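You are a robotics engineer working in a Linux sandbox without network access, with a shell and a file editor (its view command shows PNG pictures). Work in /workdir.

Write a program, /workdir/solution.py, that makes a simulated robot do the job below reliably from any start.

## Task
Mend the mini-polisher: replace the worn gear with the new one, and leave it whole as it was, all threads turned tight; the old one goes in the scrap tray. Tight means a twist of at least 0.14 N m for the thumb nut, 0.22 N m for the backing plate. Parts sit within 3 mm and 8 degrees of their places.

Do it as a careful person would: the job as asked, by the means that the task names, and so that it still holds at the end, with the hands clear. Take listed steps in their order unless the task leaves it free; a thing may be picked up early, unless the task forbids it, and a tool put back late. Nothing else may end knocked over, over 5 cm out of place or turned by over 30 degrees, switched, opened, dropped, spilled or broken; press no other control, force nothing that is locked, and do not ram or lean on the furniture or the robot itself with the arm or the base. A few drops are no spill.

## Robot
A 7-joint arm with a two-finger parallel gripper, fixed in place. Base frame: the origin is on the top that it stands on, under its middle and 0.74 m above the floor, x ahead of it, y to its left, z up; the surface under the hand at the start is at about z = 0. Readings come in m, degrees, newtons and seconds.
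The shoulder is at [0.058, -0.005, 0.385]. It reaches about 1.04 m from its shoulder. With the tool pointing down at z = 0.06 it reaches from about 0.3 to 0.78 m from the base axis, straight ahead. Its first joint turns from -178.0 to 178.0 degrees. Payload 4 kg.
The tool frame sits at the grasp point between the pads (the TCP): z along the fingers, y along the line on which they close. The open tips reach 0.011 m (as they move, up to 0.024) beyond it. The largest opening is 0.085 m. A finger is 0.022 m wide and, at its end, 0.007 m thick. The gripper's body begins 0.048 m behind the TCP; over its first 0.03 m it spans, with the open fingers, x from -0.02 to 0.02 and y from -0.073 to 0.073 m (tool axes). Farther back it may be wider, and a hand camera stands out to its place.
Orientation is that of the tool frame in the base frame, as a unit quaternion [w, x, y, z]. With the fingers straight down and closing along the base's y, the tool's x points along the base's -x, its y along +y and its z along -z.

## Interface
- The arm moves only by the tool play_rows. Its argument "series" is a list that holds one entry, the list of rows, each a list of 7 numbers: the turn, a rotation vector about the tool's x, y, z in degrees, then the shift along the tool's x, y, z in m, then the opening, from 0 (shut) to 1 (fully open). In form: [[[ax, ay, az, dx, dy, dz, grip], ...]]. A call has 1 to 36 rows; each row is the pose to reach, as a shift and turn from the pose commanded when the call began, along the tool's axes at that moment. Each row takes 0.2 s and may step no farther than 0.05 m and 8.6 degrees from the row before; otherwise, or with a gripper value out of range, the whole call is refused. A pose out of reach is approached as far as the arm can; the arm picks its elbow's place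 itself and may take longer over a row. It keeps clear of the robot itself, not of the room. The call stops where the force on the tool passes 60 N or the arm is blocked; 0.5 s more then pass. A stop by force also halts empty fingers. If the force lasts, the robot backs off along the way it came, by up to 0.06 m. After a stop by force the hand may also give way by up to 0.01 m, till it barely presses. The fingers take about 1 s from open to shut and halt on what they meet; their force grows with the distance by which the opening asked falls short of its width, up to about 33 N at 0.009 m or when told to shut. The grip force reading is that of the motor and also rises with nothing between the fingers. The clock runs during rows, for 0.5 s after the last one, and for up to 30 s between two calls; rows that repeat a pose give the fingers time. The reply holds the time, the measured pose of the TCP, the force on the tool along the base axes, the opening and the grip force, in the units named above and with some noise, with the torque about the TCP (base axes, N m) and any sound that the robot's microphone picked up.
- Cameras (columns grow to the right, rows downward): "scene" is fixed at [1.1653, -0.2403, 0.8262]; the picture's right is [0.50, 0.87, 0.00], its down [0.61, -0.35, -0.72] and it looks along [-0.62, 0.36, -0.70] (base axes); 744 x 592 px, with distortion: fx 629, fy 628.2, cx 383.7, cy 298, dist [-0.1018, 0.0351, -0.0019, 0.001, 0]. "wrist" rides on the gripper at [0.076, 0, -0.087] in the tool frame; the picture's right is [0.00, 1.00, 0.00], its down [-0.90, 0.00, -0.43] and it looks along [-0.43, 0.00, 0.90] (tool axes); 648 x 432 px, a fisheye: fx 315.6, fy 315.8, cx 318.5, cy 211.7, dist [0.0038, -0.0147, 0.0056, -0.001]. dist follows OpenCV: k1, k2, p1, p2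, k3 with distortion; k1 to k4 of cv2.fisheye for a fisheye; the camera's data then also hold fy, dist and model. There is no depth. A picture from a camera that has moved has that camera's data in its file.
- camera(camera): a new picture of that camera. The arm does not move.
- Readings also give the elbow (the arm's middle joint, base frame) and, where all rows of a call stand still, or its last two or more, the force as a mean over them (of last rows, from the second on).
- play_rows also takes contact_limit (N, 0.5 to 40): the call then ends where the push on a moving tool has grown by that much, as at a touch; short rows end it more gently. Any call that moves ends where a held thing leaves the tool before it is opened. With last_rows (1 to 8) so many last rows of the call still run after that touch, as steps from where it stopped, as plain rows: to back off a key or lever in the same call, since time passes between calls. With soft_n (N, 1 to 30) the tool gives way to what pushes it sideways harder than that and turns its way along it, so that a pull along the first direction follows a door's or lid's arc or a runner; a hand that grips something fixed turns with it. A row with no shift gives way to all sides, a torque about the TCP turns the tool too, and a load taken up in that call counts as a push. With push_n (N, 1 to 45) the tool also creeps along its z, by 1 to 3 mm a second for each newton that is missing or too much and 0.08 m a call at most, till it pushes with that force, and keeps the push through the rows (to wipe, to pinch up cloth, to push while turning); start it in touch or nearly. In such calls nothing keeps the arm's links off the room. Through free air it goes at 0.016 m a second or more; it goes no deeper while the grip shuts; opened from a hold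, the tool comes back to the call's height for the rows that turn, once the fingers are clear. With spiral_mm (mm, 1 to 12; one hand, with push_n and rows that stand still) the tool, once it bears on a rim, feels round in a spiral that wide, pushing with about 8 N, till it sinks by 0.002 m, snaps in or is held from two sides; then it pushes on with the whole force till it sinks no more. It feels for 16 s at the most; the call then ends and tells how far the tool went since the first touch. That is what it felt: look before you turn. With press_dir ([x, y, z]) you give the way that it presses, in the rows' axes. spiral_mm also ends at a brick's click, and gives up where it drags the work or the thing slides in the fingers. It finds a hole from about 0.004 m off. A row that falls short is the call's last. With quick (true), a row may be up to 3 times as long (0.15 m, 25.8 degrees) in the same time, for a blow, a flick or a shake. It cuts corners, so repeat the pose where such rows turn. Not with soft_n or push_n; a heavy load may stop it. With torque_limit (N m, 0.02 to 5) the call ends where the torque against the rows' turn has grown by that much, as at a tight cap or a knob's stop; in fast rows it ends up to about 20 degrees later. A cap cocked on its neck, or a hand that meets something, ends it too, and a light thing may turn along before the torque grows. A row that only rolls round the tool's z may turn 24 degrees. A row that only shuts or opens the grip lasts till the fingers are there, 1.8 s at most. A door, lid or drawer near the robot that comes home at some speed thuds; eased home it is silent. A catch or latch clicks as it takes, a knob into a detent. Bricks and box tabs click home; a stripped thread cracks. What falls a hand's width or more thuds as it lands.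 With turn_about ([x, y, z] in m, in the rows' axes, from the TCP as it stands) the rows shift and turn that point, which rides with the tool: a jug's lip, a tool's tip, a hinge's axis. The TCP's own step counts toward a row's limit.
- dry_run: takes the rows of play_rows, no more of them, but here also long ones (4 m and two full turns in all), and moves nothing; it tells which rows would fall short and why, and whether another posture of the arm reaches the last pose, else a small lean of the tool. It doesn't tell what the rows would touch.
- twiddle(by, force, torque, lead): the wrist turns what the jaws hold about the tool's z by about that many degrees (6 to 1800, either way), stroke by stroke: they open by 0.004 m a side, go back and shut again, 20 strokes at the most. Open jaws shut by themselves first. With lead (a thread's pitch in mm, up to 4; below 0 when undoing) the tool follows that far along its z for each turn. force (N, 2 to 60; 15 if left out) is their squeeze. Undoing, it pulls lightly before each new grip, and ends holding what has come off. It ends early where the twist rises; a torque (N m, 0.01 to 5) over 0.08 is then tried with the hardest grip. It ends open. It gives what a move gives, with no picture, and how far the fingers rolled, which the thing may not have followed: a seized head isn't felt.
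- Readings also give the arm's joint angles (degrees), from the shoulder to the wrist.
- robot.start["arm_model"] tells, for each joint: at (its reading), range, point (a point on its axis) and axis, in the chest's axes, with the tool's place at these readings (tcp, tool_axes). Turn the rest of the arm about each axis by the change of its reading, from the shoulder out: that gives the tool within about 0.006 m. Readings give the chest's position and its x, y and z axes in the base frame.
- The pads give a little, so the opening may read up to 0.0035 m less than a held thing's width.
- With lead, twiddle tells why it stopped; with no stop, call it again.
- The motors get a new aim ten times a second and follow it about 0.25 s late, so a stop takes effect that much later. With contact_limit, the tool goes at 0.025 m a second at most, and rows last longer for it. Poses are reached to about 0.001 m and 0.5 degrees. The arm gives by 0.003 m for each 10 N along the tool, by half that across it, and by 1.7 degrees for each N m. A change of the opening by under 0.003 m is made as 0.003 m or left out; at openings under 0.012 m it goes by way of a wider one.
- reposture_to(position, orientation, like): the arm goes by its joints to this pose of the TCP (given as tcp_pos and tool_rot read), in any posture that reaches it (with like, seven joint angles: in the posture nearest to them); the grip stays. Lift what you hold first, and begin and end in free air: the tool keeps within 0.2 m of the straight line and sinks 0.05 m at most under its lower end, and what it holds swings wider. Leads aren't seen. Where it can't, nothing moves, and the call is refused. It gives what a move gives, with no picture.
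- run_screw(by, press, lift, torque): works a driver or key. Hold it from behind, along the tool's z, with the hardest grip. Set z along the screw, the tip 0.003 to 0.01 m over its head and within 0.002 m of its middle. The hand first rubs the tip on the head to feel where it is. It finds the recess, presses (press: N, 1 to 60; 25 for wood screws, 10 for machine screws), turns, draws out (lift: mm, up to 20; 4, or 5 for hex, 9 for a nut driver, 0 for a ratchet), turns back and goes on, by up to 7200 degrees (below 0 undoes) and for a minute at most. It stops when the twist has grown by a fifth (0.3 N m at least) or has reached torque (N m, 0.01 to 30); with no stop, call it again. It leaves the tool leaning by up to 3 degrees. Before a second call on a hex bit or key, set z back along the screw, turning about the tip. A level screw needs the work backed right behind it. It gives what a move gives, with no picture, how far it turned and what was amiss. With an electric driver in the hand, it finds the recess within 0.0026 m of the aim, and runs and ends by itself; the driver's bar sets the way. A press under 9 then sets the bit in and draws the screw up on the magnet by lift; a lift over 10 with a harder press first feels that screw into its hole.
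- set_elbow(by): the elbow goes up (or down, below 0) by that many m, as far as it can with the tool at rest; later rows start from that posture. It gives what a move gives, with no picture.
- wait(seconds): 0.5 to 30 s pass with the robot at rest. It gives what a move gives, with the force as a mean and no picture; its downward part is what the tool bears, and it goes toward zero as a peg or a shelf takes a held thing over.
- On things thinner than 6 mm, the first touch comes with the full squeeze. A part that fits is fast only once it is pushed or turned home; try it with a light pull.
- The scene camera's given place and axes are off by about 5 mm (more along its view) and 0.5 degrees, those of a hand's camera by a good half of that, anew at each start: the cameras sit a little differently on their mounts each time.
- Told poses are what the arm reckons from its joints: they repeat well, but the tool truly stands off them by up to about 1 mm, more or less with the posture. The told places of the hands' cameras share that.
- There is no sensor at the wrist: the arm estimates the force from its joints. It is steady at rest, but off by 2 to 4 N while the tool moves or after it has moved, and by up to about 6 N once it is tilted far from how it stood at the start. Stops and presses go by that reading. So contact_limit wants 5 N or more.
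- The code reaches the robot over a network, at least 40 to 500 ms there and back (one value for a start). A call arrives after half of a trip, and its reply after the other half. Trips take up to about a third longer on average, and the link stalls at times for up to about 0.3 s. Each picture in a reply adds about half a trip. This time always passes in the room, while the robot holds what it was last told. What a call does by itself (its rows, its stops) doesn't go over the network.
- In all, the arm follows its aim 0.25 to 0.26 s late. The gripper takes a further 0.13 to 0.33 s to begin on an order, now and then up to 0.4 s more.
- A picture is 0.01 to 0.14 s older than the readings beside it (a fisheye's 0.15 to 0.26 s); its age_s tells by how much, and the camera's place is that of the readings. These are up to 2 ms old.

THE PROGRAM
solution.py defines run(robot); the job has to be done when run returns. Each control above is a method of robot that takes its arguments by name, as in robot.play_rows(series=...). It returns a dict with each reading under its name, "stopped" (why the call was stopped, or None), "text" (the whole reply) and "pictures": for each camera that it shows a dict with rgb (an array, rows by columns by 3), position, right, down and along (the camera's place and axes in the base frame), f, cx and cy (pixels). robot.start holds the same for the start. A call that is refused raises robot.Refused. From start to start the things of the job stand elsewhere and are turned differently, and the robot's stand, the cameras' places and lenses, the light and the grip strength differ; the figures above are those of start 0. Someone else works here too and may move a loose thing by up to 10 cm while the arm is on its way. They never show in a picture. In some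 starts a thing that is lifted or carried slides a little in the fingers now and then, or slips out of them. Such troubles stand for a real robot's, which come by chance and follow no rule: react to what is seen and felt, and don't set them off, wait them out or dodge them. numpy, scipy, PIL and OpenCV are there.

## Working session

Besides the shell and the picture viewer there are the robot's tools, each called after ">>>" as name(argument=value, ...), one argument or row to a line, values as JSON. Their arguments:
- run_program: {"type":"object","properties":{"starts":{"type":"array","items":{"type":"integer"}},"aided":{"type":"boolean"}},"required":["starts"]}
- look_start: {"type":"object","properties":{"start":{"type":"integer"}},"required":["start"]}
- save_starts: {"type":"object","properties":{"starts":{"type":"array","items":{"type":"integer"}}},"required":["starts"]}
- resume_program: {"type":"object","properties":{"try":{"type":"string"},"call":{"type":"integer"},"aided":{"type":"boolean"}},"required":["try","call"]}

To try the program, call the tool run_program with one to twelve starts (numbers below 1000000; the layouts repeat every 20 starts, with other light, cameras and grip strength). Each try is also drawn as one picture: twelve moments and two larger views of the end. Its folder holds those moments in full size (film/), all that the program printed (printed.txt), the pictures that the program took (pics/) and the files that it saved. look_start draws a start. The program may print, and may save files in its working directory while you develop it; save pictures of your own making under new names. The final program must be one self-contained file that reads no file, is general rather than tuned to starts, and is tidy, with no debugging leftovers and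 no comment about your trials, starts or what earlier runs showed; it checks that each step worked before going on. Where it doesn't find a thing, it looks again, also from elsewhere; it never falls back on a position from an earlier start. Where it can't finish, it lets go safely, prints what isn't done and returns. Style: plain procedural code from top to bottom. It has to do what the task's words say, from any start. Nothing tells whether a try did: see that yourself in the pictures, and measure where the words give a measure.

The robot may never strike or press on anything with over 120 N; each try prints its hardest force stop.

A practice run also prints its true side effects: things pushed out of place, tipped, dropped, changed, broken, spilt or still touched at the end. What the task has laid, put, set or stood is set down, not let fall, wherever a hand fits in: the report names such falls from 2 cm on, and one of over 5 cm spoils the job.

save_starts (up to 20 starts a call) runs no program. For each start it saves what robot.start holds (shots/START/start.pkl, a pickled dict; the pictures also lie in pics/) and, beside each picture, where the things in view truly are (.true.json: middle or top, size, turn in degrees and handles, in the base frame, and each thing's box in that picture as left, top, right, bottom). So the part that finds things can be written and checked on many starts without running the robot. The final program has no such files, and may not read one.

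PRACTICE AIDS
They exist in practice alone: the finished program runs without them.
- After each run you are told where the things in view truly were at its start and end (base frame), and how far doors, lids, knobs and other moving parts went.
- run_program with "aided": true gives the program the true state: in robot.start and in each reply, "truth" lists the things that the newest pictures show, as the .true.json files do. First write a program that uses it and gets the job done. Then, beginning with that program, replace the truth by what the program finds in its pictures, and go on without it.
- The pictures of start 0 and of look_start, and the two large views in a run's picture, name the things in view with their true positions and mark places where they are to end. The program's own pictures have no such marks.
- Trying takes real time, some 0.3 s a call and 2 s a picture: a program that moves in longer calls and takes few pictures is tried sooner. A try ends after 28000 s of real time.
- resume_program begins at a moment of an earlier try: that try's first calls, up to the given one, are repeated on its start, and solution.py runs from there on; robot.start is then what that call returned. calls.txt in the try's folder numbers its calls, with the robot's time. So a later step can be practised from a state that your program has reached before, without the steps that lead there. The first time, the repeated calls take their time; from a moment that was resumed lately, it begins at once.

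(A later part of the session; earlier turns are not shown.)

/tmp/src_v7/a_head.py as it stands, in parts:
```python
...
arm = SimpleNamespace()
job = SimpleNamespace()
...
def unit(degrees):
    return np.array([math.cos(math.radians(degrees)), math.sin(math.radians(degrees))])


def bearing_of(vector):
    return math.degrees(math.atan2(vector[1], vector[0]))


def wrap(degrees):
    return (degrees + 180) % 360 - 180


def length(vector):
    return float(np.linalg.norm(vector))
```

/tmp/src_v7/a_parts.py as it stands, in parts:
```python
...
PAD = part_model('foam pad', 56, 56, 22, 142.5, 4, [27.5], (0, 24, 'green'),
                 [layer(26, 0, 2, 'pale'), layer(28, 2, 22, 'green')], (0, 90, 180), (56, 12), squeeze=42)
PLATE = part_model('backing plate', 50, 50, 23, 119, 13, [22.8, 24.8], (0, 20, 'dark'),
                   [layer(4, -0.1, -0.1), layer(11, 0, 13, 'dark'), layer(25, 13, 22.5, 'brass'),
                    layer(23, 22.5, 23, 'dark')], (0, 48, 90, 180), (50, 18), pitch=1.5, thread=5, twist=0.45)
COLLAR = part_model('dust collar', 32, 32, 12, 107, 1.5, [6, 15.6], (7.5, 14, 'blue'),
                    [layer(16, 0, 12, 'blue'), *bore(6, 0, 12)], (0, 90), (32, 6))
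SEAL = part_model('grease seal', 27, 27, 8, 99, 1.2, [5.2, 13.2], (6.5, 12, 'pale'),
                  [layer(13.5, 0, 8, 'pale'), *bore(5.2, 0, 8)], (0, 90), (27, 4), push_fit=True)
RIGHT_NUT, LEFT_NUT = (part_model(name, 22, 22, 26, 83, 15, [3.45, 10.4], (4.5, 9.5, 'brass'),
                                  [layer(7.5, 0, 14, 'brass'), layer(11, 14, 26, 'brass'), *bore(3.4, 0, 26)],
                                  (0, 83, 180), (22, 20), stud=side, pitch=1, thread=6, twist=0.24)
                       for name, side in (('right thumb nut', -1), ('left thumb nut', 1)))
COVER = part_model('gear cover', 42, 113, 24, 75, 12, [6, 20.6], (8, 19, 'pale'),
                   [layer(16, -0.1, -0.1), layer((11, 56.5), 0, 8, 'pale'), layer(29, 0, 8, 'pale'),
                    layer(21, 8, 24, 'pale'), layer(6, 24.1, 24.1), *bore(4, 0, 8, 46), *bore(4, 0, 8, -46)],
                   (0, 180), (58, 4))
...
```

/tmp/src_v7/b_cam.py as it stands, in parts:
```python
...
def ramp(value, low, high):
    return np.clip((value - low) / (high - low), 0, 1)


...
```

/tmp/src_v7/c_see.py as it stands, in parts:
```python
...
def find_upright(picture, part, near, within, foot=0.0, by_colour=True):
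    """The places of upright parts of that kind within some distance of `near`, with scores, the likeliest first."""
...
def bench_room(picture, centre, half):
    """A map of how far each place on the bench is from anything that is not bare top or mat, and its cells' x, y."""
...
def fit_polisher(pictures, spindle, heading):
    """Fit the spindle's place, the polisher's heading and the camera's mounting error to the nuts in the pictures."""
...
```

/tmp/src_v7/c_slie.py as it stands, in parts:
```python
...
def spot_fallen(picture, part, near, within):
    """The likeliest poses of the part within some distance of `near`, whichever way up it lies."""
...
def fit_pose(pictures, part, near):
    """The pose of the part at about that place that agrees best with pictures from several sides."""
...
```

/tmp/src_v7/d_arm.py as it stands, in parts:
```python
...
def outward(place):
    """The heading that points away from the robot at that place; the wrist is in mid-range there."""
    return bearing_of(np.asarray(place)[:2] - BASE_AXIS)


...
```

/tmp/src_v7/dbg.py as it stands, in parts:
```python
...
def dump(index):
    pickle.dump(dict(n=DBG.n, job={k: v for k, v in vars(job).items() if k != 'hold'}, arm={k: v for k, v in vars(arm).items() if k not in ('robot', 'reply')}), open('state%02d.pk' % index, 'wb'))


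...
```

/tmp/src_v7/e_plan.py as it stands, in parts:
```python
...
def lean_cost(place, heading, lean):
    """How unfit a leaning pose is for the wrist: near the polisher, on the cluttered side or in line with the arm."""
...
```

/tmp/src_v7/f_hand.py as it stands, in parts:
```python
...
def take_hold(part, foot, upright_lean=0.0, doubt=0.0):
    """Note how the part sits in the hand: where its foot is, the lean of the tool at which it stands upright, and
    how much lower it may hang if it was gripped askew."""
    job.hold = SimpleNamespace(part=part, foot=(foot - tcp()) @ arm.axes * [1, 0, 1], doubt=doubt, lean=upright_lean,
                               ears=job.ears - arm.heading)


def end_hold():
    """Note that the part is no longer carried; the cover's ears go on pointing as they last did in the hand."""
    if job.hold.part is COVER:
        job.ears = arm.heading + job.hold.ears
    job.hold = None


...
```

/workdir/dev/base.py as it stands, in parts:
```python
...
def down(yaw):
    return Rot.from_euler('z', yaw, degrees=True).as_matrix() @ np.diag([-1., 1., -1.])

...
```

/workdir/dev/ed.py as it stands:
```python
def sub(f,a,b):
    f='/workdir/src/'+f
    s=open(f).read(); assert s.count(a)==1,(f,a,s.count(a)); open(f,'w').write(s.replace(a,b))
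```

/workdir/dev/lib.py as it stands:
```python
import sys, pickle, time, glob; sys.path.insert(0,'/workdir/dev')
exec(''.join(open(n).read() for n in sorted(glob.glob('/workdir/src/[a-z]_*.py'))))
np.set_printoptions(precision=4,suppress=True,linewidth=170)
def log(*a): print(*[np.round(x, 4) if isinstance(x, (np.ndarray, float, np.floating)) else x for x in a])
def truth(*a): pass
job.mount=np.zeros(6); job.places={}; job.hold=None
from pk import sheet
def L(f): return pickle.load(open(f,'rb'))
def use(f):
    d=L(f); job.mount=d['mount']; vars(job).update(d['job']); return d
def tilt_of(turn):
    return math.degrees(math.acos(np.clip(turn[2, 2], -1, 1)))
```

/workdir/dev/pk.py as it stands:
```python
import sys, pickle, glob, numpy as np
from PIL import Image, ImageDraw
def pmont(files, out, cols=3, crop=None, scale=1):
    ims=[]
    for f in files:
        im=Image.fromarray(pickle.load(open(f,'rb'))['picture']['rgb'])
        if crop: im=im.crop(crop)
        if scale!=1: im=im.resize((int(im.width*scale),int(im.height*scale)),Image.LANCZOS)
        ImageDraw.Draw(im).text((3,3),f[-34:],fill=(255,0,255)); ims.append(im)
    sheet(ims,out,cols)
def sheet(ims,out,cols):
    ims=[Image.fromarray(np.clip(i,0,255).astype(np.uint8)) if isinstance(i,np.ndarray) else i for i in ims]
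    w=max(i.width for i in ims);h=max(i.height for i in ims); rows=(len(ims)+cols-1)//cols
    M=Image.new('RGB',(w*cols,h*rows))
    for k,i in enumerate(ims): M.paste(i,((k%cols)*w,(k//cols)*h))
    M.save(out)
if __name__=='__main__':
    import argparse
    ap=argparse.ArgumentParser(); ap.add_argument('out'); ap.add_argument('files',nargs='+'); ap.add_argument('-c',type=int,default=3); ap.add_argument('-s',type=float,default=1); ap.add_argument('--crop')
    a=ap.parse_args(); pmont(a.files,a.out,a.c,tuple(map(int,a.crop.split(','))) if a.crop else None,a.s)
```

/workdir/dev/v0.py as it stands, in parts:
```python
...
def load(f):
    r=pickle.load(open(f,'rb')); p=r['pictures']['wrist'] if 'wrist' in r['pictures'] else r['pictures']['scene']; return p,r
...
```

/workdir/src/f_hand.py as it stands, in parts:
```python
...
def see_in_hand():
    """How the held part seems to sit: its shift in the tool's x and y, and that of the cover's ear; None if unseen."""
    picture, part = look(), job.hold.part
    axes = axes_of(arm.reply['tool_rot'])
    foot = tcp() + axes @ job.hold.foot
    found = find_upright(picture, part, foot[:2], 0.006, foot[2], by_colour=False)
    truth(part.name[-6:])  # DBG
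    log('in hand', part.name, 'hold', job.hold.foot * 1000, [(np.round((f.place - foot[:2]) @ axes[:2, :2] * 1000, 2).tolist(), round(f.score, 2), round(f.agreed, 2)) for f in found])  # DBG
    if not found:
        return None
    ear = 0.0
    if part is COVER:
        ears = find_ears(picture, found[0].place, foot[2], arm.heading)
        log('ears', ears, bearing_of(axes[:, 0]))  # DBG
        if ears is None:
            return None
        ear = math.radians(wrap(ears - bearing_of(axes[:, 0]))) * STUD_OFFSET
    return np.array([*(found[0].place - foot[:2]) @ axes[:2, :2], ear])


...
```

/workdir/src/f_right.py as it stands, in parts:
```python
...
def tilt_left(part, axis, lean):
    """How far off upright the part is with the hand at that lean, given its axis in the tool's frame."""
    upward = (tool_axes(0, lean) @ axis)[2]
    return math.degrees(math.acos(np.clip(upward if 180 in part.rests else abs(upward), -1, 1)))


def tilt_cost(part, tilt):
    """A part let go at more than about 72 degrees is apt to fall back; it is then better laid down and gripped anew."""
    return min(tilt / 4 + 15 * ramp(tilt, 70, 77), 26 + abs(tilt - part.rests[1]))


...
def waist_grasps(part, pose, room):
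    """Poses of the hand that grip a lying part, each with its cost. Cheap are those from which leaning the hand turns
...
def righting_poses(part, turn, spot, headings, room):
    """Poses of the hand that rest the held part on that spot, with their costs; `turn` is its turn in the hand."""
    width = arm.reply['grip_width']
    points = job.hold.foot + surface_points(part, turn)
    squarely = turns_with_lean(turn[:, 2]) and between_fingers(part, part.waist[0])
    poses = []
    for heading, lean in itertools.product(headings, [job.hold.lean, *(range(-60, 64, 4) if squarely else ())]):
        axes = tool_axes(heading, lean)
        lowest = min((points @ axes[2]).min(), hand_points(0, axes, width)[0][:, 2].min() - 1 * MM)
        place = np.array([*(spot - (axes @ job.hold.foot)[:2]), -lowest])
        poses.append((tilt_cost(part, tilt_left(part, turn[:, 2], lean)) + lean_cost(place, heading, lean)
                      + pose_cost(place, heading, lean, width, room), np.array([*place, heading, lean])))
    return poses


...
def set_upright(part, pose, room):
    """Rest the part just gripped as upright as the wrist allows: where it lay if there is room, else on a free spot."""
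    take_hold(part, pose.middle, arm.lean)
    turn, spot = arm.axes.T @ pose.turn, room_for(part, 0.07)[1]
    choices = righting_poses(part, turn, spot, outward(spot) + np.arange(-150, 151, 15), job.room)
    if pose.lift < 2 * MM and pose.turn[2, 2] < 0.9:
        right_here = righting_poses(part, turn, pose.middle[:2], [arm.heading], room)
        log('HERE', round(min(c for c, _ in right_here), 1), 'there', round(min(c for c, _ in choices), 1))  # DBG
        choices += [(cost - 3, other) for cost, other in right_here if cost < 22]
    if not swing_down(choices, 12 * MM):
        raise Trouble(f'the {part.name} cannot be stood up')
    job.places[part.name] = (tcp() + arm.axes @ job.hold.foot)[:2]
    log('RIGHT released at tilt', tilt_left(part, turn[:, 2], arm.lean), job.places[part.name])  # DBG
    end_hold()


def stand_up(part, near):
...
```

View /workdir/runs/057_start408/film.png

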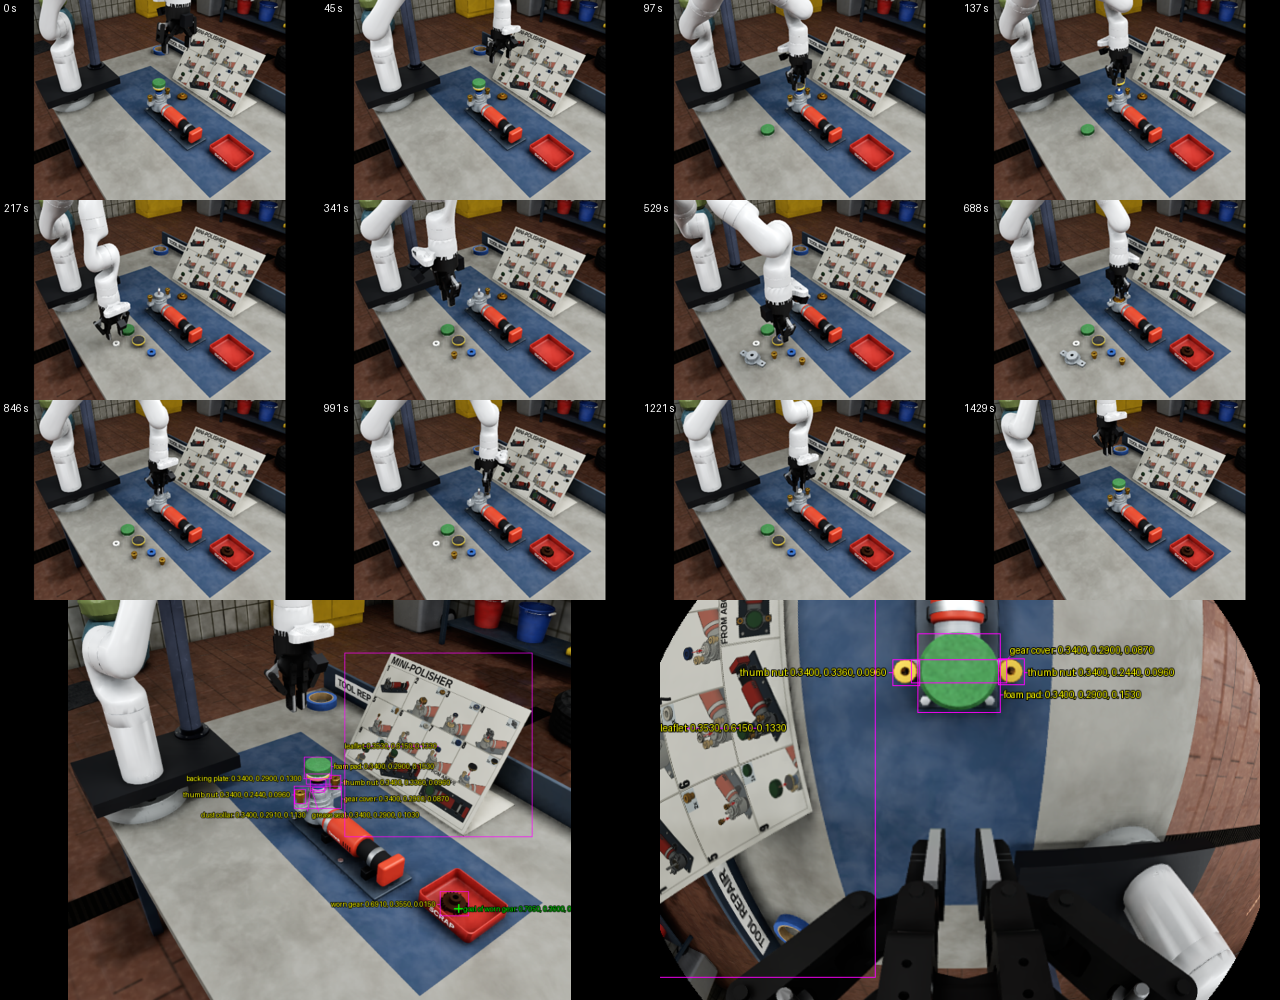

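>>> run_program(
  starts=[412,413,414,415,416,417,418,419],
  aided=false,
)

```text
start 412: the program ran to its end; ended at 1196 s after 651 calls; force stops 0; side effects: none; picture: runs/058_start412/film.png
truly, at the start (base frame, m): new gear middle [0.166, 0.214, 0.011], turned -168.0 degrees; gear cover middle [0.39, 0.29, 0.087], turned 0.0 degrees; grease seal middle [0.39, 0.29, 0.103], turned 0.0 degrees; dust collar middle [0.39, 0.29, 0.113], turned 0.0 degrees; foam pad middle [0.39, 0.29, 0.154], turned 0.0 degrees; thumb nut middle [0.39, 0.244, 0.096], turned 0.0 degrees; thumb nut middle [0.39, 0.336, 0.096], turned 0.0 degrees; backing plate middle [0.39, 0.29, 0.13], turned 0.0 degrees; scrap tray top [0.755, 0.36, 0.004], turned 0.0 degrees; leaflet middle [0.395, 0.584, 0.133], turned 10.0 degrees
truly, at the end (base frame, m): gear cover middle [0.39, 0.29, 0.087], turned 0.0 degrees; grease seal middle [0.39, 0.291, 0.103], turned 105.0 degrees; dust collar middle [0.39, 0.291, 0.113], turned 0.0 degrees; foam pad middle [0.39, 0.29, 0.153], turned 0.0 degrees; thumb nut middle [0.39, 0.244, 0.096], turned 139.0 degrees; thumb nut middle [0.39, 0.336, 0.096], turned -61.0 degrees; backing plate middle [0.39, 0.29, 0.13], turned 153.0 degrees; worn gear middle [0.738, 0.354, 0.015], turned 28.0 degrees; scrap tray top [0.755, 0.36, 0.004], turned 0.0 degrees; leaflet middle [0.395, 0.584, 0.133], turned 10.0 degrees
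The new gear is in, the polisher is whole and tight, and the worn gear is in the scrap tray.

start 413: the program ran to its end; ended at 1406 s after 671 calls; force stops 0; side effects: none; picture: runs/058_start413/film.png
truly, at the start (base frame, m): new gear middle [0.271, 0.323, 0.011], turned -87.0 degrees; gear cover middle [0.39, 0.29, 0.087], turned 0.0 degrees; grease seal middle [0.39, 0.29, 0.103], turned 0.0 degrees; dust collar middle [0.39, 0.29, 0.113], turned 0.0 degrees; foam pad middle [0.39, 0.29, 0.154], turned 0.0 degrees; thumb nut middle [0.39, 0.244, 0.096], turned 0.0 degrees; thumb nut middle [0.39, 0.336, 0.096], turned 0.0 degrees; backing plate middle [0.39, 0.29, 0.13], turned 0.0 degrees; scrap tray top [0.755, 0.36, 0.004], turned 0.0 degrees
truly, at the end (base frame, m): gear cover middle [0.39, 0.291, 0.087], turned 0.0 degrees; grease seal middle [0.39, 0.29, 0.103], turned -15.0 degrees; dust collar middle [0.39, 0.29, 0.113], turned 0.0 degrees; foam pad middle [0.389, 0.29, 0.153], turned 81.0 degrees; thumb nut middle [0.39, 0.244, 0.096], turned -57.0 degrees; thumb nut middle [0.39, 0.336, 0.096], turned -63.0 degrees; backing plate middle [0.39, 0.29, 0.13], turned 153.0 degrees; worn gear middle [0.739, 0.354, 0.015], turned 27.0 degrees; scrap tray top [0.755, 0.36, 0.004], turned 0.0 degrees; leaflet middle [0.274, 0.548, 0.133], turned -10.0 degrees
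The new gear is in, the polisher is whole and tight, and the worn gear is in the scrap tray.

start 414: the program ran to its end; ended at 1222 s after 671 calls; force stops 0; side effects: none; picture: runs/058_start414/film.png
truly, at the start (base frame, m): new gear middle [0.309, 0.097, 0.011], turned -69.0 degrees; gear cover middle [0.445, -0.035, 0.087], turned -45.0 degrees; grease seal middle [0.445, -0.035, 0.103], turned -45.0 degrees; dust collar middle [0.445, -0.035, 0.113], turned -45.0 degrees; foam pad middle [0.445, -0.035, 0.154], turned -45.0 degrees; thumb nut middle [0.413, -0.068, 0.096], turned -45.0 degrees; thumb nut middle [0.478, -0.003, 0.096], turned -45.0 degrees; backing plate middle [0.445, -0.035, 0.13], turned -45.0 degrees; scrap tray top [0.753, -0.244, 0.004], turned -45.0 degrees
truly, at the end (base frame, m): gear cover middle [0.446, -0.035, 0.087], turned -45.0 degrees; grease seal middle [0.446, -0.035, 0.103], turned -29.0 degrees; dust collar middle [0.446, -0.036, 0.113], turned -45.0 degrees; foam pad middle [0.445, -0.035, 0.153], turned -58.0 degrees; thumb nut middle [0.413, -0.068, 0.096], turned 77.0 degrees; thumb nut middle [0.478, -0.003, 0.096], turned -92.0 degrees; backing plate middle [0.445, -0.035, 0.13], turned 128.0 degrees; worn gear middle [0.741, -0.237, 0.015], turned -19.0 degrees; scrap tray top [0.753, -0.244, 0.004], turned -45.0 degrees; leaflet middle [0.581, 0.15, 0.133], turned -29.0 degrees
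The new gear is in, the polisher is whole and tight, and the worn gear is in the scrap tray.

start 415: the program ran to its end; ended at 1277 s after 686 calls; force stops 0; side effects: none; picture: runs/058_start415/film.png
truly, at the start (base frame, m): new gear middle [0.228, 0.338, 0.011], turned -126.0 degrees; gear cover middle [0.49, 0.29, 0.087], turned 0.0 degrees; grease seal middle [0.49, 0.29, 0.103], turned 0.0 degrees; dust collar middle [0.49, 0.29, 0.113], turned 0.0 degrees; foam pad middle [0.49, 0.29, 0.154], turned 0.0 degrees; thumb nut middle [0.49, 0.244, 0.096], turned 0.0 degrees; thumb nut middle [0.49, 0.336, 0.096], turned 0.0 degrees; backing plate middle [0.49, 0.29, 0.13], turned 0.0 degrees; scrap tray top [0.855, 0.36, 0.004], turned 0.0 degrees; leaflet middle [0.514, 0.524, 0.133], turned -17.0 degrees
truly, at the end (base frame, m): gear cover middle [0.49, 0.29, 0.087], turned 0.0 degrees; grease seal middle [0.491, 0.29, 0.103], turned 2.0 degrees; dust collar middle [0.49, 0.291, 0.113], turned -71.0 degrees; foam pad middle [0.489, 0.29, 0.153], turned 0.0 degrees; thumb nut middle [0.49, 0.244, 0.096], turned -115.0 degrees; thumb nut middle [0.49, 0.336, 0.096], turned -139.0 degrees; backing plate middle [0.49, 0.29, 0.13], turned 138.0 degrees; worn gear middle [0.832, 0.353, 0.015], turned 24.0 degrees; scrap tray top [0.855, 0.36, 0.004], turned 0.0 degrees; leaflet middle [0.514, 0.524, 0.133], turned -17.0 degrees
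The new gear is in, the polisher is whole and tight, and the worn gear is in the scrap tray.

start 416: the program ran to its end; ended at 1389 s after 662 calls; force stops 0; side effects: none; picture: runs/058_start416/film.png
truly, at the start (base frame, m): new gear middle [0.197, 0.201, 0.011], turned -85.0 degrees; gear cover middle [0.44, 0.09, 0.087], turned 0.0 degrees; grease seal middle [0.44, 0.09, 0.103], turned 0.0 degrees; dust collar middle [0.44, 0.09, 0.113], turned 0.0 degrees; foam pad middle [0.44, 0.09, 0.154], turned 0.0 degrees; thumb nut middle [0.44, 0.044, 0.096], turned 0.0 degrees; thumb nut middle [0.44, 0.136, 0.096], turned 0.0 degrees; backing plate middle [0.44, 0.09, 0.13], turned 0.0 degrees; scrap tray top [0.805, 0.16, 0.004], turned 0.0 degrees
truly, at the end (base frame, m): gear cover middle [0.44, 0.091, 0.087], turned 0.0 degrees; grease seal middle [0.44, 0.091, 0.103], turned 0.0 degrees; dust collar middle [0.44, 0.091, 0.113], turned 0.0 degrees; foam pad middle [0.44, 0.091, 0.153], turned 106.0 degrees; thumb nut middle [0.44, 0.044, 0.096], turned -137.0 degrees; thumb nut middle [0.44, 0.136, 0.096], turned -95.0 degrees; backing plate middle [0.44, 0.09, 0.13], turned 124.0 degrees; worn gear middle [0.79, 0.158, 0.015], turned 12.0 degrees; scrap tray top [0.805, 0.16, 0.004], turned 0.0 degrees; leaflet middle [0.46, 0.339, 0.133], turned 7.0 degrees
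The new gear is in, the polisher is whole and tight, and the worn gear is in the scrap tray.

start 417: the program ran to its end; ended at 1276 s after 644 calls; force stops 0; side effects: none; picture: runs/058_start417/film.png
truly, at the start (base frame, m): new gear middle [0.267, -0.28, 0.011], turned -60.0 degrees; gear cover middle [0.41, -0.212, 0.087], turned -45.0 degrees; dust collar middle [0.41, -0.212, 0.113], turned -45.0 degrees; foam pad middle [0.41, -0.212, 0.154], turned -45.0 degrees; thumb nut middle [0.378, -0.245, 0.096], turned -45.0 degrees; thumb nut middle [0.443, -0.18, 0.096], turned -45.0 degrees; backing plate middle [0.41, -0.212, 0.13], turned -45.0 degrees; scrap tray top [0.718, -0.421, 0.004], turned -45.0 degrees
truly, at the end (base frame, m): gear cover middle [0.411, -0.212, 0.087], turned -45.0 degrees; dust collar middle [0.41, -0.213, 0.113], turned 0.0 degrees; foam pad middle [0.411, -0.212, 0.153], turned -76.0 degrees; thumb nut middle [0.378, -0.245, 0.096], turned 179.0 degrees; thumb nut middle [0.443, -0.18, 0.096], turned -20.0 degrees; backing plate middle [0.41, -0.212, 0.13], turned 76.0 degrees; worn gear middle [0.703, -0.409, 0.015], turned -33.0 degrees; scrap tray top [0.718, -0.421, 0.004], turned -45.0 degrees; leaflet middle [0.636, 0.023, 0.133], turned -47.0 degrees
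The new gear is in, the polisher is whole and tight, and the worn gear is in the scrap tray.

start 418: the program ran to its end; ended at 2473 s after 1274 calls; force stops 0; side effects: none; picture: runs/058_start418/film.png
truly, at the start (base frame, m): new gear middle [0.385, 0.25, 0.011], turned 41.0 degrees; gear cover middle [0.49, 0.24, 0.087], turned 0.0 degrees; grease seal middle [0.49, 0.24, 0.103], turned 0.0 degrees; dust collar middle [0.49, 0.24, 0.113], turned 0.0 degrees; foam pad middle [0.49, 0.24, 0.154], turned 0.0 degrees; thumb nut middle [0.49, 0.194, 0.096], turned 0.0 degrees; thumb nut middle [0.49, 0.286, 0.096], turned 0.0 degrees; backing plate middle [0.49, 0.24, 0.13], turned 0.0 degrees; scrap tray top [0.855, 0.31, 0.004], turned 0.0 degrees
truly, at the end (base frame, m): gear cover middle [0.49, 0.24, 0.087], turned 180.0 degrees; dust collar middle [0.491, 0.24, 0.113], turned 8.0 degrees; foam pad middle [0.489, 0.24, 0.153], turned 0.0 degrees; thumb nut middle [0.49, 0.194, 0.096], turned -112.0 degrees; thumb nut middle [0.49, 0.286, 0.096], turned -136.0 degrees; backing plate middle [0.49, 0.24, 0.13], turned 142.0 degrees; worn gear middle [0.836, 0.304, 0.015], turned 21.0 degrees; scrap tray top [0.855, 0.31, 0.004], turned 0.0 degrees; leaflet middle [0.376, 0.533, 0.133], turned 3.0 degrees
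The new gear is in, the polisher is whole and tight, and the worn gear is in the scrap tray.

start 419: the program ran to its end; ended at 1207 s after 645 calls; force stops 0; side effects: none; picture: runs/058_start419/film.png
truly, at the start (base frame, m): new gear middle [0.284, 0.324, 0.011], turned -64.0 degrees; gear cover middle [0.39, 0.24, 0.087], turned 0.0 degrees; grease seal middle [0.39, 0.24, 0.103], turned 0.0 degrees; dust collar middle [0.39, 0.24, 0.113], turned 0.0 degrees; foam pad middle [0.39, 0.24, 0.154], turned 0.0 degrees; thumb nut middle [0.39, 0.194, 0.096], turned 0.0 degrees; thumb nut middle [0.39, 0.286, 0.096], turned 0.0 degrees; backing plate middle [0.39, 0.24, 0.13], turned 0.0 degrees; scrap tray top [0.755, 0.31, 0.004], turned 0.0 degrees; leaflet middle [0.281, 0.553, 0.133], turned 9.0 degrees
truly, at the end (base frame, m): gear cover middle [0.391, 0.24, 0.087], turned 0.0 degrees; grease seal middle [0.391, 0.24, 0.103], turned -13.0 degrees; dust collar middle [0.391, 0.24, 0.113], turned 0.0 degrees; foam pad middle [0.39, 0.239, 0.153], turned -12.0 degrees; thumb nut middle [0.39, 0.194, 0.096], turned 143.0 degrees; thumb nut middle [0.39, 0.286, 0.096], turned -66.0 degrees; backing plate middle [0.39, 0.24, 0.13], turned 146.0 degrees; worn gear middle [0.74, 0.306, 0.015], turned 25.0 degrees; scrap tray top [0.755, 0.31, 0.004], turned 0.0 degrees; leaflet middle [0.281, 0.553, 0.133], turned 9.0 degrees
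The new gear is in, the polisher is whole and tight, and the worn gear is in the scrap tray.
```

View /workdir/runs/058_start418/film.png

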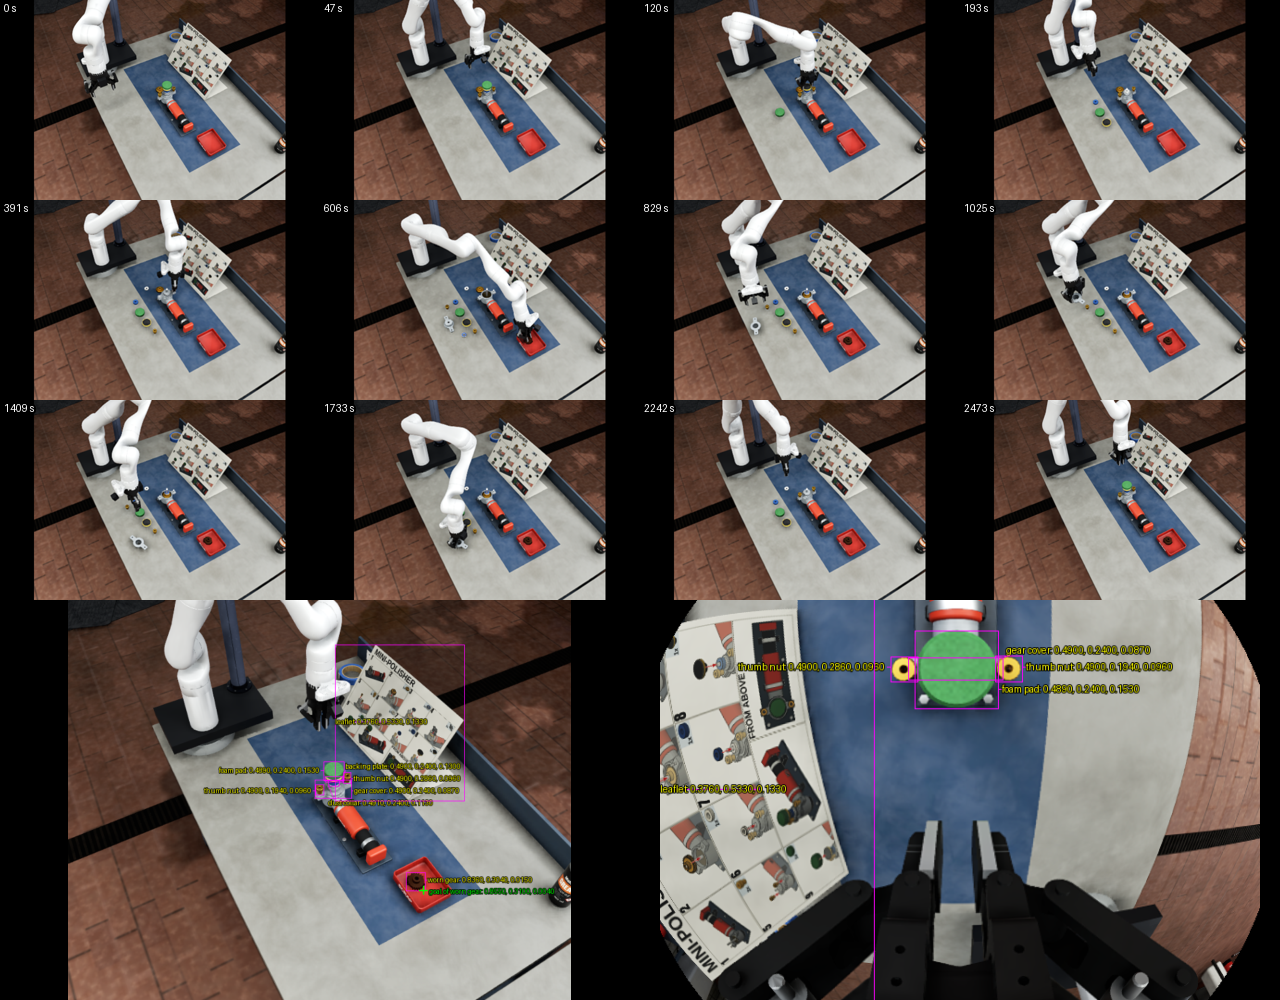

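```bash
cd /workdir && ls runs/058_start418/film; ls runs/058_start418/pics/*.png | xargs -n1 basename | sed 's/_wrist.png//' | tr '\n' ' '; echo; for d in runs/057_* runs/058_*; do echo $d calls $(wc -l < $d/calls.txt) cam $(grep -c camera $d/calls.txt) dry $(grep -c dry_run $d/calls.txt) twiddle $(grep -c twiddle $d/calls.txt) repost $(grep -c reposture $d/calls.txt); done; grep -E "twiddle|reposture" runs/058_start418/calls.txt | tr '\n' ';'
```

```text
00_0s.png
01_47s.png
02_120s.png
03_193s.png
04_391s.png
05_606s.png
06_829s.png
07_1025s.png
08_1409s.png
09_1733s.png
10_2242s.png
11_2473s.png
000_scene.png 000 005 008 014 019 024 030 034 038 040_scene.png 046 068 1002 1005 1009 1013 1040 1044 1050 1055 1060 1072 1078 107 1083 1088 1143 1149 1154 1159 1208 1215 1220 1226 1249 1254 1259 1264 126 1275 1281 1286 1292 1323 1328 1346 154 209 262 279 308 317 325 329 335 340 347 359 365 370 375 403 408 414 420 425 429 432 435 438 442 445 449 453 472 477 481 484 487 490 494 497 501 505 529 534 538 541 545 548 551 554 558 562 586 591 595 598 601 604 608 611 615 619 643 648 652 655 658 661 664 667 672 676 699 704 709 712 715 718 721 724 728 732 756 761 765 768 771 774 777 780 784 788 812 817 821 824 827 831 834 837 841 845 868 873 878 881 884 887 890 893 897 901 925 930 934 937 940 943 946 949 953 957 981 986 990 993 996 999 
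runs/057_start400 calls 649 cam 55 dry 9 twiddle 4 repost 0
runs/057_start401 calls 679 cam 59 dry 10 twiddle 9 repost 0
runs/057_start402 calls 676 cam 55 dry 9 twiddle 9 repost 0
runs/057_start403 calls 654 cam 57 dry 9 twiddle 3 repost 0
runs/057_start404 calls 664 cam 56 dry 9 twiddle 5 repost 0
runs/057_start405 calls 729 cam 66 dry 15 twiddle 3 repost 1
runs/057_start406 calls 664 cam 56 dry 9 twiddle 7 repost 0
runs/057_start407 calls 689 cam 57 dry 9 twiddle 8 repost 0
runs/057_start408 calls 743 cam 69 dry 12 twiddle 7 repost 0
runs/057_start409 calls 689 cam 57 dry 10 twiddle 10 repost 0
runs/057_start410 calls 657 cam 56 dry 9 twiddle 7 repost 0
runs/057_start411 calls 664 cam 59 dry 10 twiddle 5 repost 0
runs/058_start412 calls 651 cam 56 dry 9 twiddle 4 repost 0
runs/058_start413 calls 671 cam 58 dry 10 twiddle 5 repost 0
runs/058_start414 calls 671 cam 56 dry 9 twiddle 10 repost 0
runs/058_start415 calls 686 cam 60 dry 10 twiddle 3 repost 0
runs/058_start416 calls 662 cam 57 dry 9 twiddle 3 repost 0
runs/058_start417 calls 644 cam 56 dry 9 twiddle 3 repost 0
runs/058_start418 calls 1274 cam 169 dry 35 twiddle 5 repost 11
runs/058_start419 calls 645 cam 56 dry 9 twiddle 5 repost 0
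416 836.2 s reposture_to;471 944.5 s reposture_to;526 1043.4 s reposture_to;581 1144.8 s reposture_to;636 1249.7 s reposture_to;691 1347.4 s reposture_to;746 1449.5 s reposture_to;801 1549.9 s reposture_to;856 1651.0 s reposture_to;911 1747.8 s reposture_to;969 1844.2 s reposture_to;1041 1982.8 s twiddle;1063 2058.1 s twiddle;1106 2142.9 s twiddle;1128 2225.2 s twiddle;1241 2427.5 s twiddle;
```

```bash
cd /workdir && python3 - <<'E'
from PIL import Image, ImageDraw
fs=['420','425','472','529','586','643','699','756','812','868','925','981','1040','1226','1249','1264']
W=Image.new('RGB',(4*486,4*324))
for i,f in enumerate(fs):
    im=Image.open(f'/workdir/runs/058_start418/pics/{f}_wrist.png').convert('RGB').resize((486,324)); ImageDraw.Draw(im).text((4,4),f,fill=(255,0,0)); W.paste(im,(i%4*486,i//4*324))
W.save('/tmp/v9.png')
a=[Image.open(f'/workdir/runs/058_start418/film/{f}').convert('RGB') for f in ('00_0s.png','11_2473s.png')]
print(a[0].size)
W=Image.new('RGB',(1000,500))
for i,im in enumerate(a):
    s=im.size[1]/592; W.paste(im.crop(tuple(int(v*s) for v in (355,225,435,305))).resize((500,500),Image.LANCZOS),(500*i,0))
W.save('/tmp/v10.png')
E
sed -n 366,416p runs/058_start418/calls.txt | tr '\n' ';'
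```

```text
(640, 400)
366 753.6 s play_rows;367 754.6 s play_rows;368 755.9 s wait;369 756.3 s camera;370 757.8 s play_rows;371 759.9 s play_rows;372 761.0 s play_rows;373 762.4 s wait;374 762.7 s camera;375 771.1 s play_rows;376 772.7 s play_rows;377 774.0 s wait;378 774.3 s camera;379 776.4 s play_rows;380 777.7 s wait;381 778.0 s camera;382 779.5 s play_rows;383 780.8 s wait;384 781.1 s camera;385 782.9 s play_rows;386 784.2 s wait;387 784.6 s camera;388 786.3 s play_rows;389 787.6 s wait;390 787.9 s camera;391 789.7 s play_rows;392 791.0 s wait;393 791.3 s camera;394 798.8 s play_rows;395 799.8 s play_rows;396 801.1 s wait;397 801.3 s camera;398 803.5 s play_rows;399 805.2 s play_rows;400 806.5 s wait;401 806.8 s camera;402 808.5 s play_rows;403 809.0 s dry_run;404 810.1 s play_rows;405 811.1 s play_rows;406 814.1 s play_rows;407 815.1 s play_rows;408 816.9 s play_rows;409 821.2 s play_rows;410 823.5 s play_rows;411 824.1 s dry_run;412 825.8 s play_rows;413 828.0 s play_rows;414 829.4 s play_rows;415 831.4 s play_rows;416 836.2 s reposture_to;
```

View /tmp/v9.png

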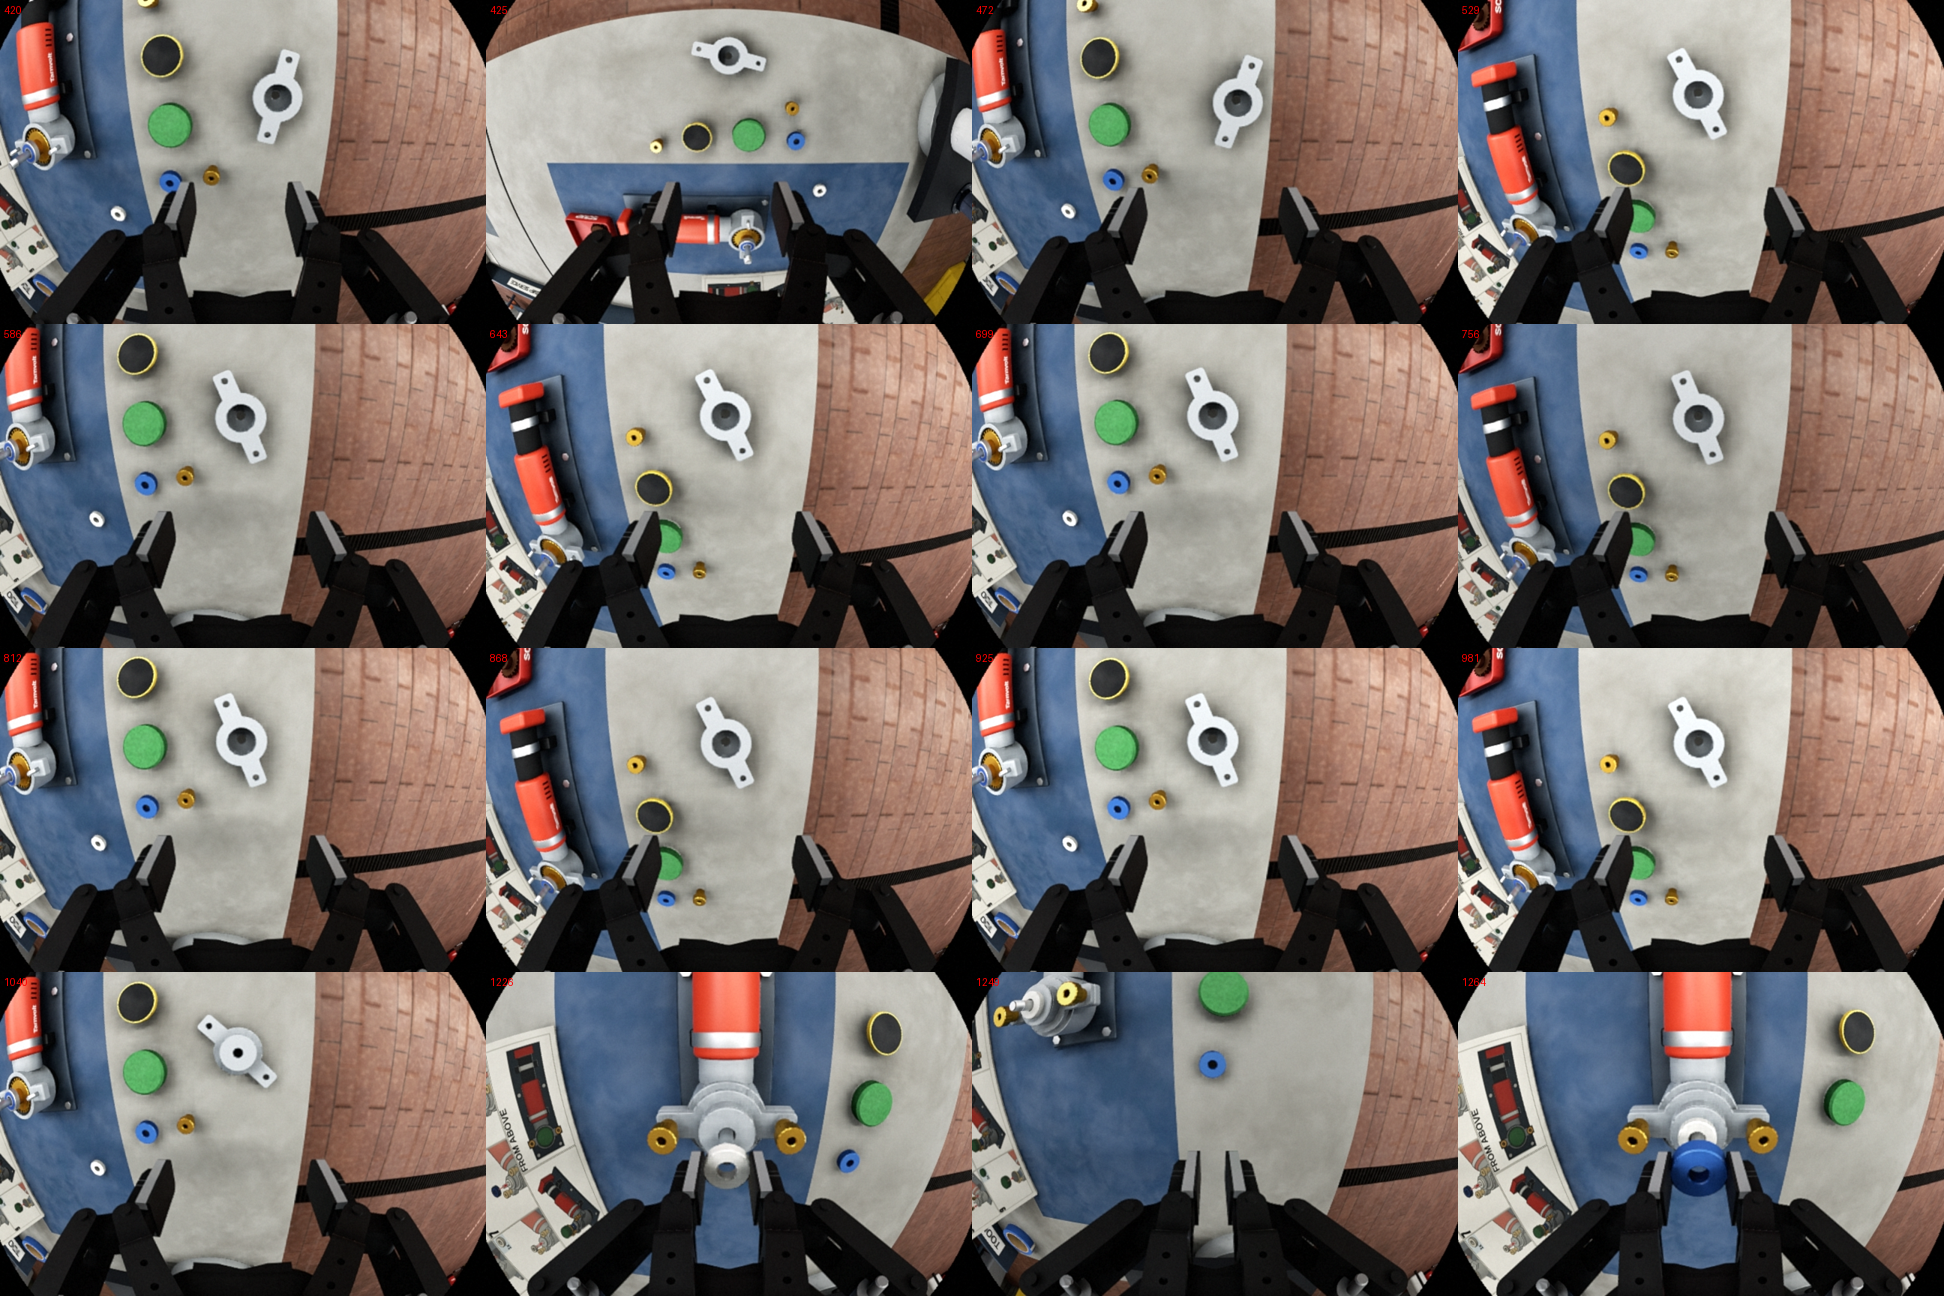

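View /tmp/v10.png

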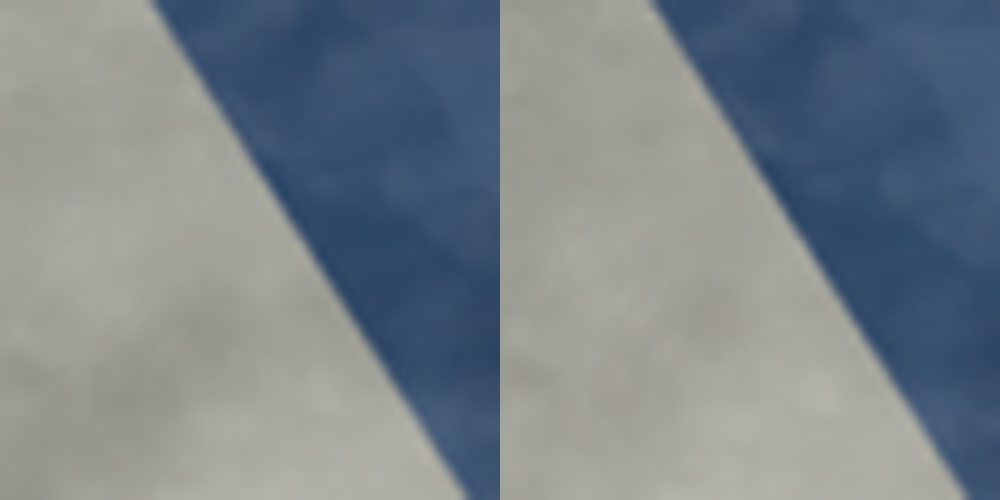

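```bash
cd /workdir && cat > /tmp/v11.py <<'E'
exec(open('/workdir/dev/lib.py').read())
import json
from PIL import Image
def P(n):
    f=f'/workdir/runs/058_start418/pics/{n}_wrist'
    return {**json.load(open(f+'.json')),'rgb':np.array(Image.open(f+'.png').convert('RGB'))}
s=L('/workdir/runs/052_start318/state12.pk'); vars(job).update(s['job']); job.mount=np.zeros(6); job.misses=[]
job.spindle,job.heading=fit_polisher([P(n) for n in ('008','014','019','024','030','034')],job.spindle,job.heading)
print(job.places)
pic=P('425'); places={}
for part in (PAD,PLATE,COLLAR,SEAL):
    places[part.name]=find_upright(pic,part,np.array([0.45,0.08]),0.25)[0].place
nuts=[f.place for f in find_upright(pic,LEFT_NUT,np.array([0.48,0.0]),0.18)[:2]]
nuts.sort(key=lambda p:length(p-job.spindle)); places[RIGHT_NUT.name],places[LEFT_NUT.name]=nuts
places[COVER.name]=np.array([0.52,-0.07]); job.places=places; print(places, job.ears)
s['job']={k:v for k,v in vars(job).items() if k!='hold'}; pickle.dump(s,open('/workdir/runs/058_start418/state12.pk','wb'))
for ns in (('595','604','608','611','615'),('652','661','664','667','672')):
    pics=[P(n) for n in ns]
    near=spot_fallen(pics[-1],COVER,np.array([0.6,-0.06]),0.12)[0].middle[:2]
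    pose=fit_pose(pics[1:4],COVER,near); room=bench_room(pics[-1],pose.middle[:2],0.2)
    print(pose.middle,pose.score,bearing_of(pose.turn[:,1]))
    g=sorted(waist_grasps(COVER,pose,room),key=lambda c:c[0])
    print(' best',[(round(float(c),1),round(p[3]),int(p[4])) for c,p in g[:3]])
    print(' turning',[(round(float(c),1),round(p[3]),int(p[4])) for c,p in g if p[4] in(-50,62)][:4])
E
python3 /tmp/v11.py; sed -n 355,367p runs/058_start418/calls.txt | tr '\n' ';'
```

```text
calib 8 [ 0.4908  0.2401 -0.005 ] [-0.6473  1.961  -3.4231 -1.1924 -0.3302  0.4823] rms 0.2346
calib 8 [ 0.4909  0.2401 -0.0281] [-0.6716  1.9485 -3.421  -1.2266 -0.2001  0.7922] rms 0.2189
{'foam pad': array([0.4904, 0.06  ]), 'backing plate': array([0.5784, 0.062 ]), 'dust collar': array([0.4064, 0.072 ]), 'grease seal': array([0.3384, 0.178 ]), 'right thumb nut': array([0.6504, 0.076 ]), 'left thumb nut': array([0.4204, 0.01  ]), 'gear cover': array([ 0.5304, -0.028 ]), 'worn gear': array([0.84  , 0.3061])}
355 739.2 s play_rows;356 740.6 s play_rows;357 741.9 s wait;358 742.2 s camera;359 743.3 s play_rows;360 745.1 s play_rows;361 747.2 s play_rows;362 748.6 s wait;363 748.9 s camera;364 750.6 s play_rows;365 752.5 s play_rows;366 753.6 s play_rows;367 754.6 s play_rows;Traceback (most recent call last):
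  File "/tmp/v11.py", line 14, in <module>
    nuts.sort(key=lambda p:length(p-job.spindle)); places[RIGHT_NUT.name],places[LEFT_NUT.name]=nuts
                                                   ^^^^^^^^^^^^^^^^^^^^^^^^^^^^^^^^^^^^^^^^^^^^
ValueError: not enough values to unpack (expected 2, got 1)
```

```bash
cd /workdir && sed -i "/^pic=P('425')/,/^places\[COVER/d; /^print(job.places)/d" /tmp/v11.py && python3 /tmp/v11.py && python3 - <<'E'
exec(open('/workdir/dev/ed.py').read())
sub('f_right.py','''    """A part let go at more than about 72 degrees is apt to fall back; it is then better laid down and gripped anew."""
    return min(tilt / 4 + 15 * ramp(tilt, 70, 77), 26 + abs(tilt - part.rests[1]))
''','''    """A part let go at more than about 72 degrees is apt to fall back. It may be laid down and gripped anew instead,
    which gains little if it can only lie upside down."""
    lying = part.rests[1]
    return min(tilt / 4 + 15 * ramp(tilt, 70, 77), (40 if lying == 180 else 26) + abs(tilt - lying))
''')
sub('f_right.py','''        poses.append((tilt_cost(part, tilt_left(part, turn[:, 2], lean)) + lean_cost(place, heading, lean)
''','''        in_line = abs(unit(heading) @ unit(outward(spot)))
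        poses.append((tilt_cost(part, tilt_left(part, turn[:, 2], lean)) + in_line + lean_cost(place, heading, lean)
''')
sub('f_right.py','''    take_hold(part, pose.middle, arm.lean)
''','''    if part is COVER:
        job.ears += wrap(2 * (bearing_of(pose.turn[:, 1]) - job.ears)) / 2
    take_hold(part, pose.middle, arm.lean)
''')
sub('f_right.py','''  # DBG
    end_hold()
''','''  # DBG
    if pose.turn[2, 2] < 0 < (arm.axes @ turn)[2, 2]:  # turned over end for end
        job.hold.ears = 180 - job.hold.ears
    end_hold()
''')
E
echo AFTER; python3 /tmp/v11.py
```

```text
calib 8 [ 0.4908  0.2401 -0.005 ] [-0.6473  1.961  -3.4231 -1.1924 -0.3302  0.4823] rms 0.2346
calib 8 [ 0.4909  0.2401 -0.0281] [-0.6716  1.9485 -3.421  -1.2266 -0.2001  0.7922] rms 0.2189
[ 0.4944 -0.06    0.0121] 0.7260076403617859 -156.0
 best [(27.1, -156, 0), (27.1, 24, 0), (28.2, -156, -15)]
 turning [(36.2, 24, -50), (37.3, 9, -50), (38.1, 39, -50), (38.6, -141, 62)]
[ 0.6704 -0.0344  0.0127] 0.7433584332466125 -154.0
 best [(26.8, -154, 0), (26.9, 26, 0), (27.3, 41, 62)]
 turning [(27.3, 41, 62), (27.3, -154, -50), (28.3, 26, 62), (31.3, 41, 62)]
AFTER
calib 8 [ 0.4908  0.2401 -0.005 ] [-0.6473  1.961  -3.4231 -1.1924 -0.3302  0.4823] rms 0.2346
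calib 8 [ 0.4909  0.2401 -0.0281] [-0.6716  1.9485 -3.421  -1.2266 -0.2001  0.7922] rms 0.2189
[ 0.4944 -0.06    0.0121] 0.7260076403617859 -156.0
 best [(36.2, 24, -50), (37.3, 9, -50), (38.1, 39, -50)]
 turning [(36.2, 24, -50), (37.3, 9, -50), (38.1, 39, -50), (38.6, -141, 62)]
[ 0.6704 -0.0344  0.0127] 0.7433584332466125 -154.0
 best [(27.3, 41, 62), (27.3, -154, -50), (28.3, 26, 62)]
 turning [(27.3, 41, 62), (27.3, -154, -50), (28.3, 26, 62), (31.3, 41, 62)]
```

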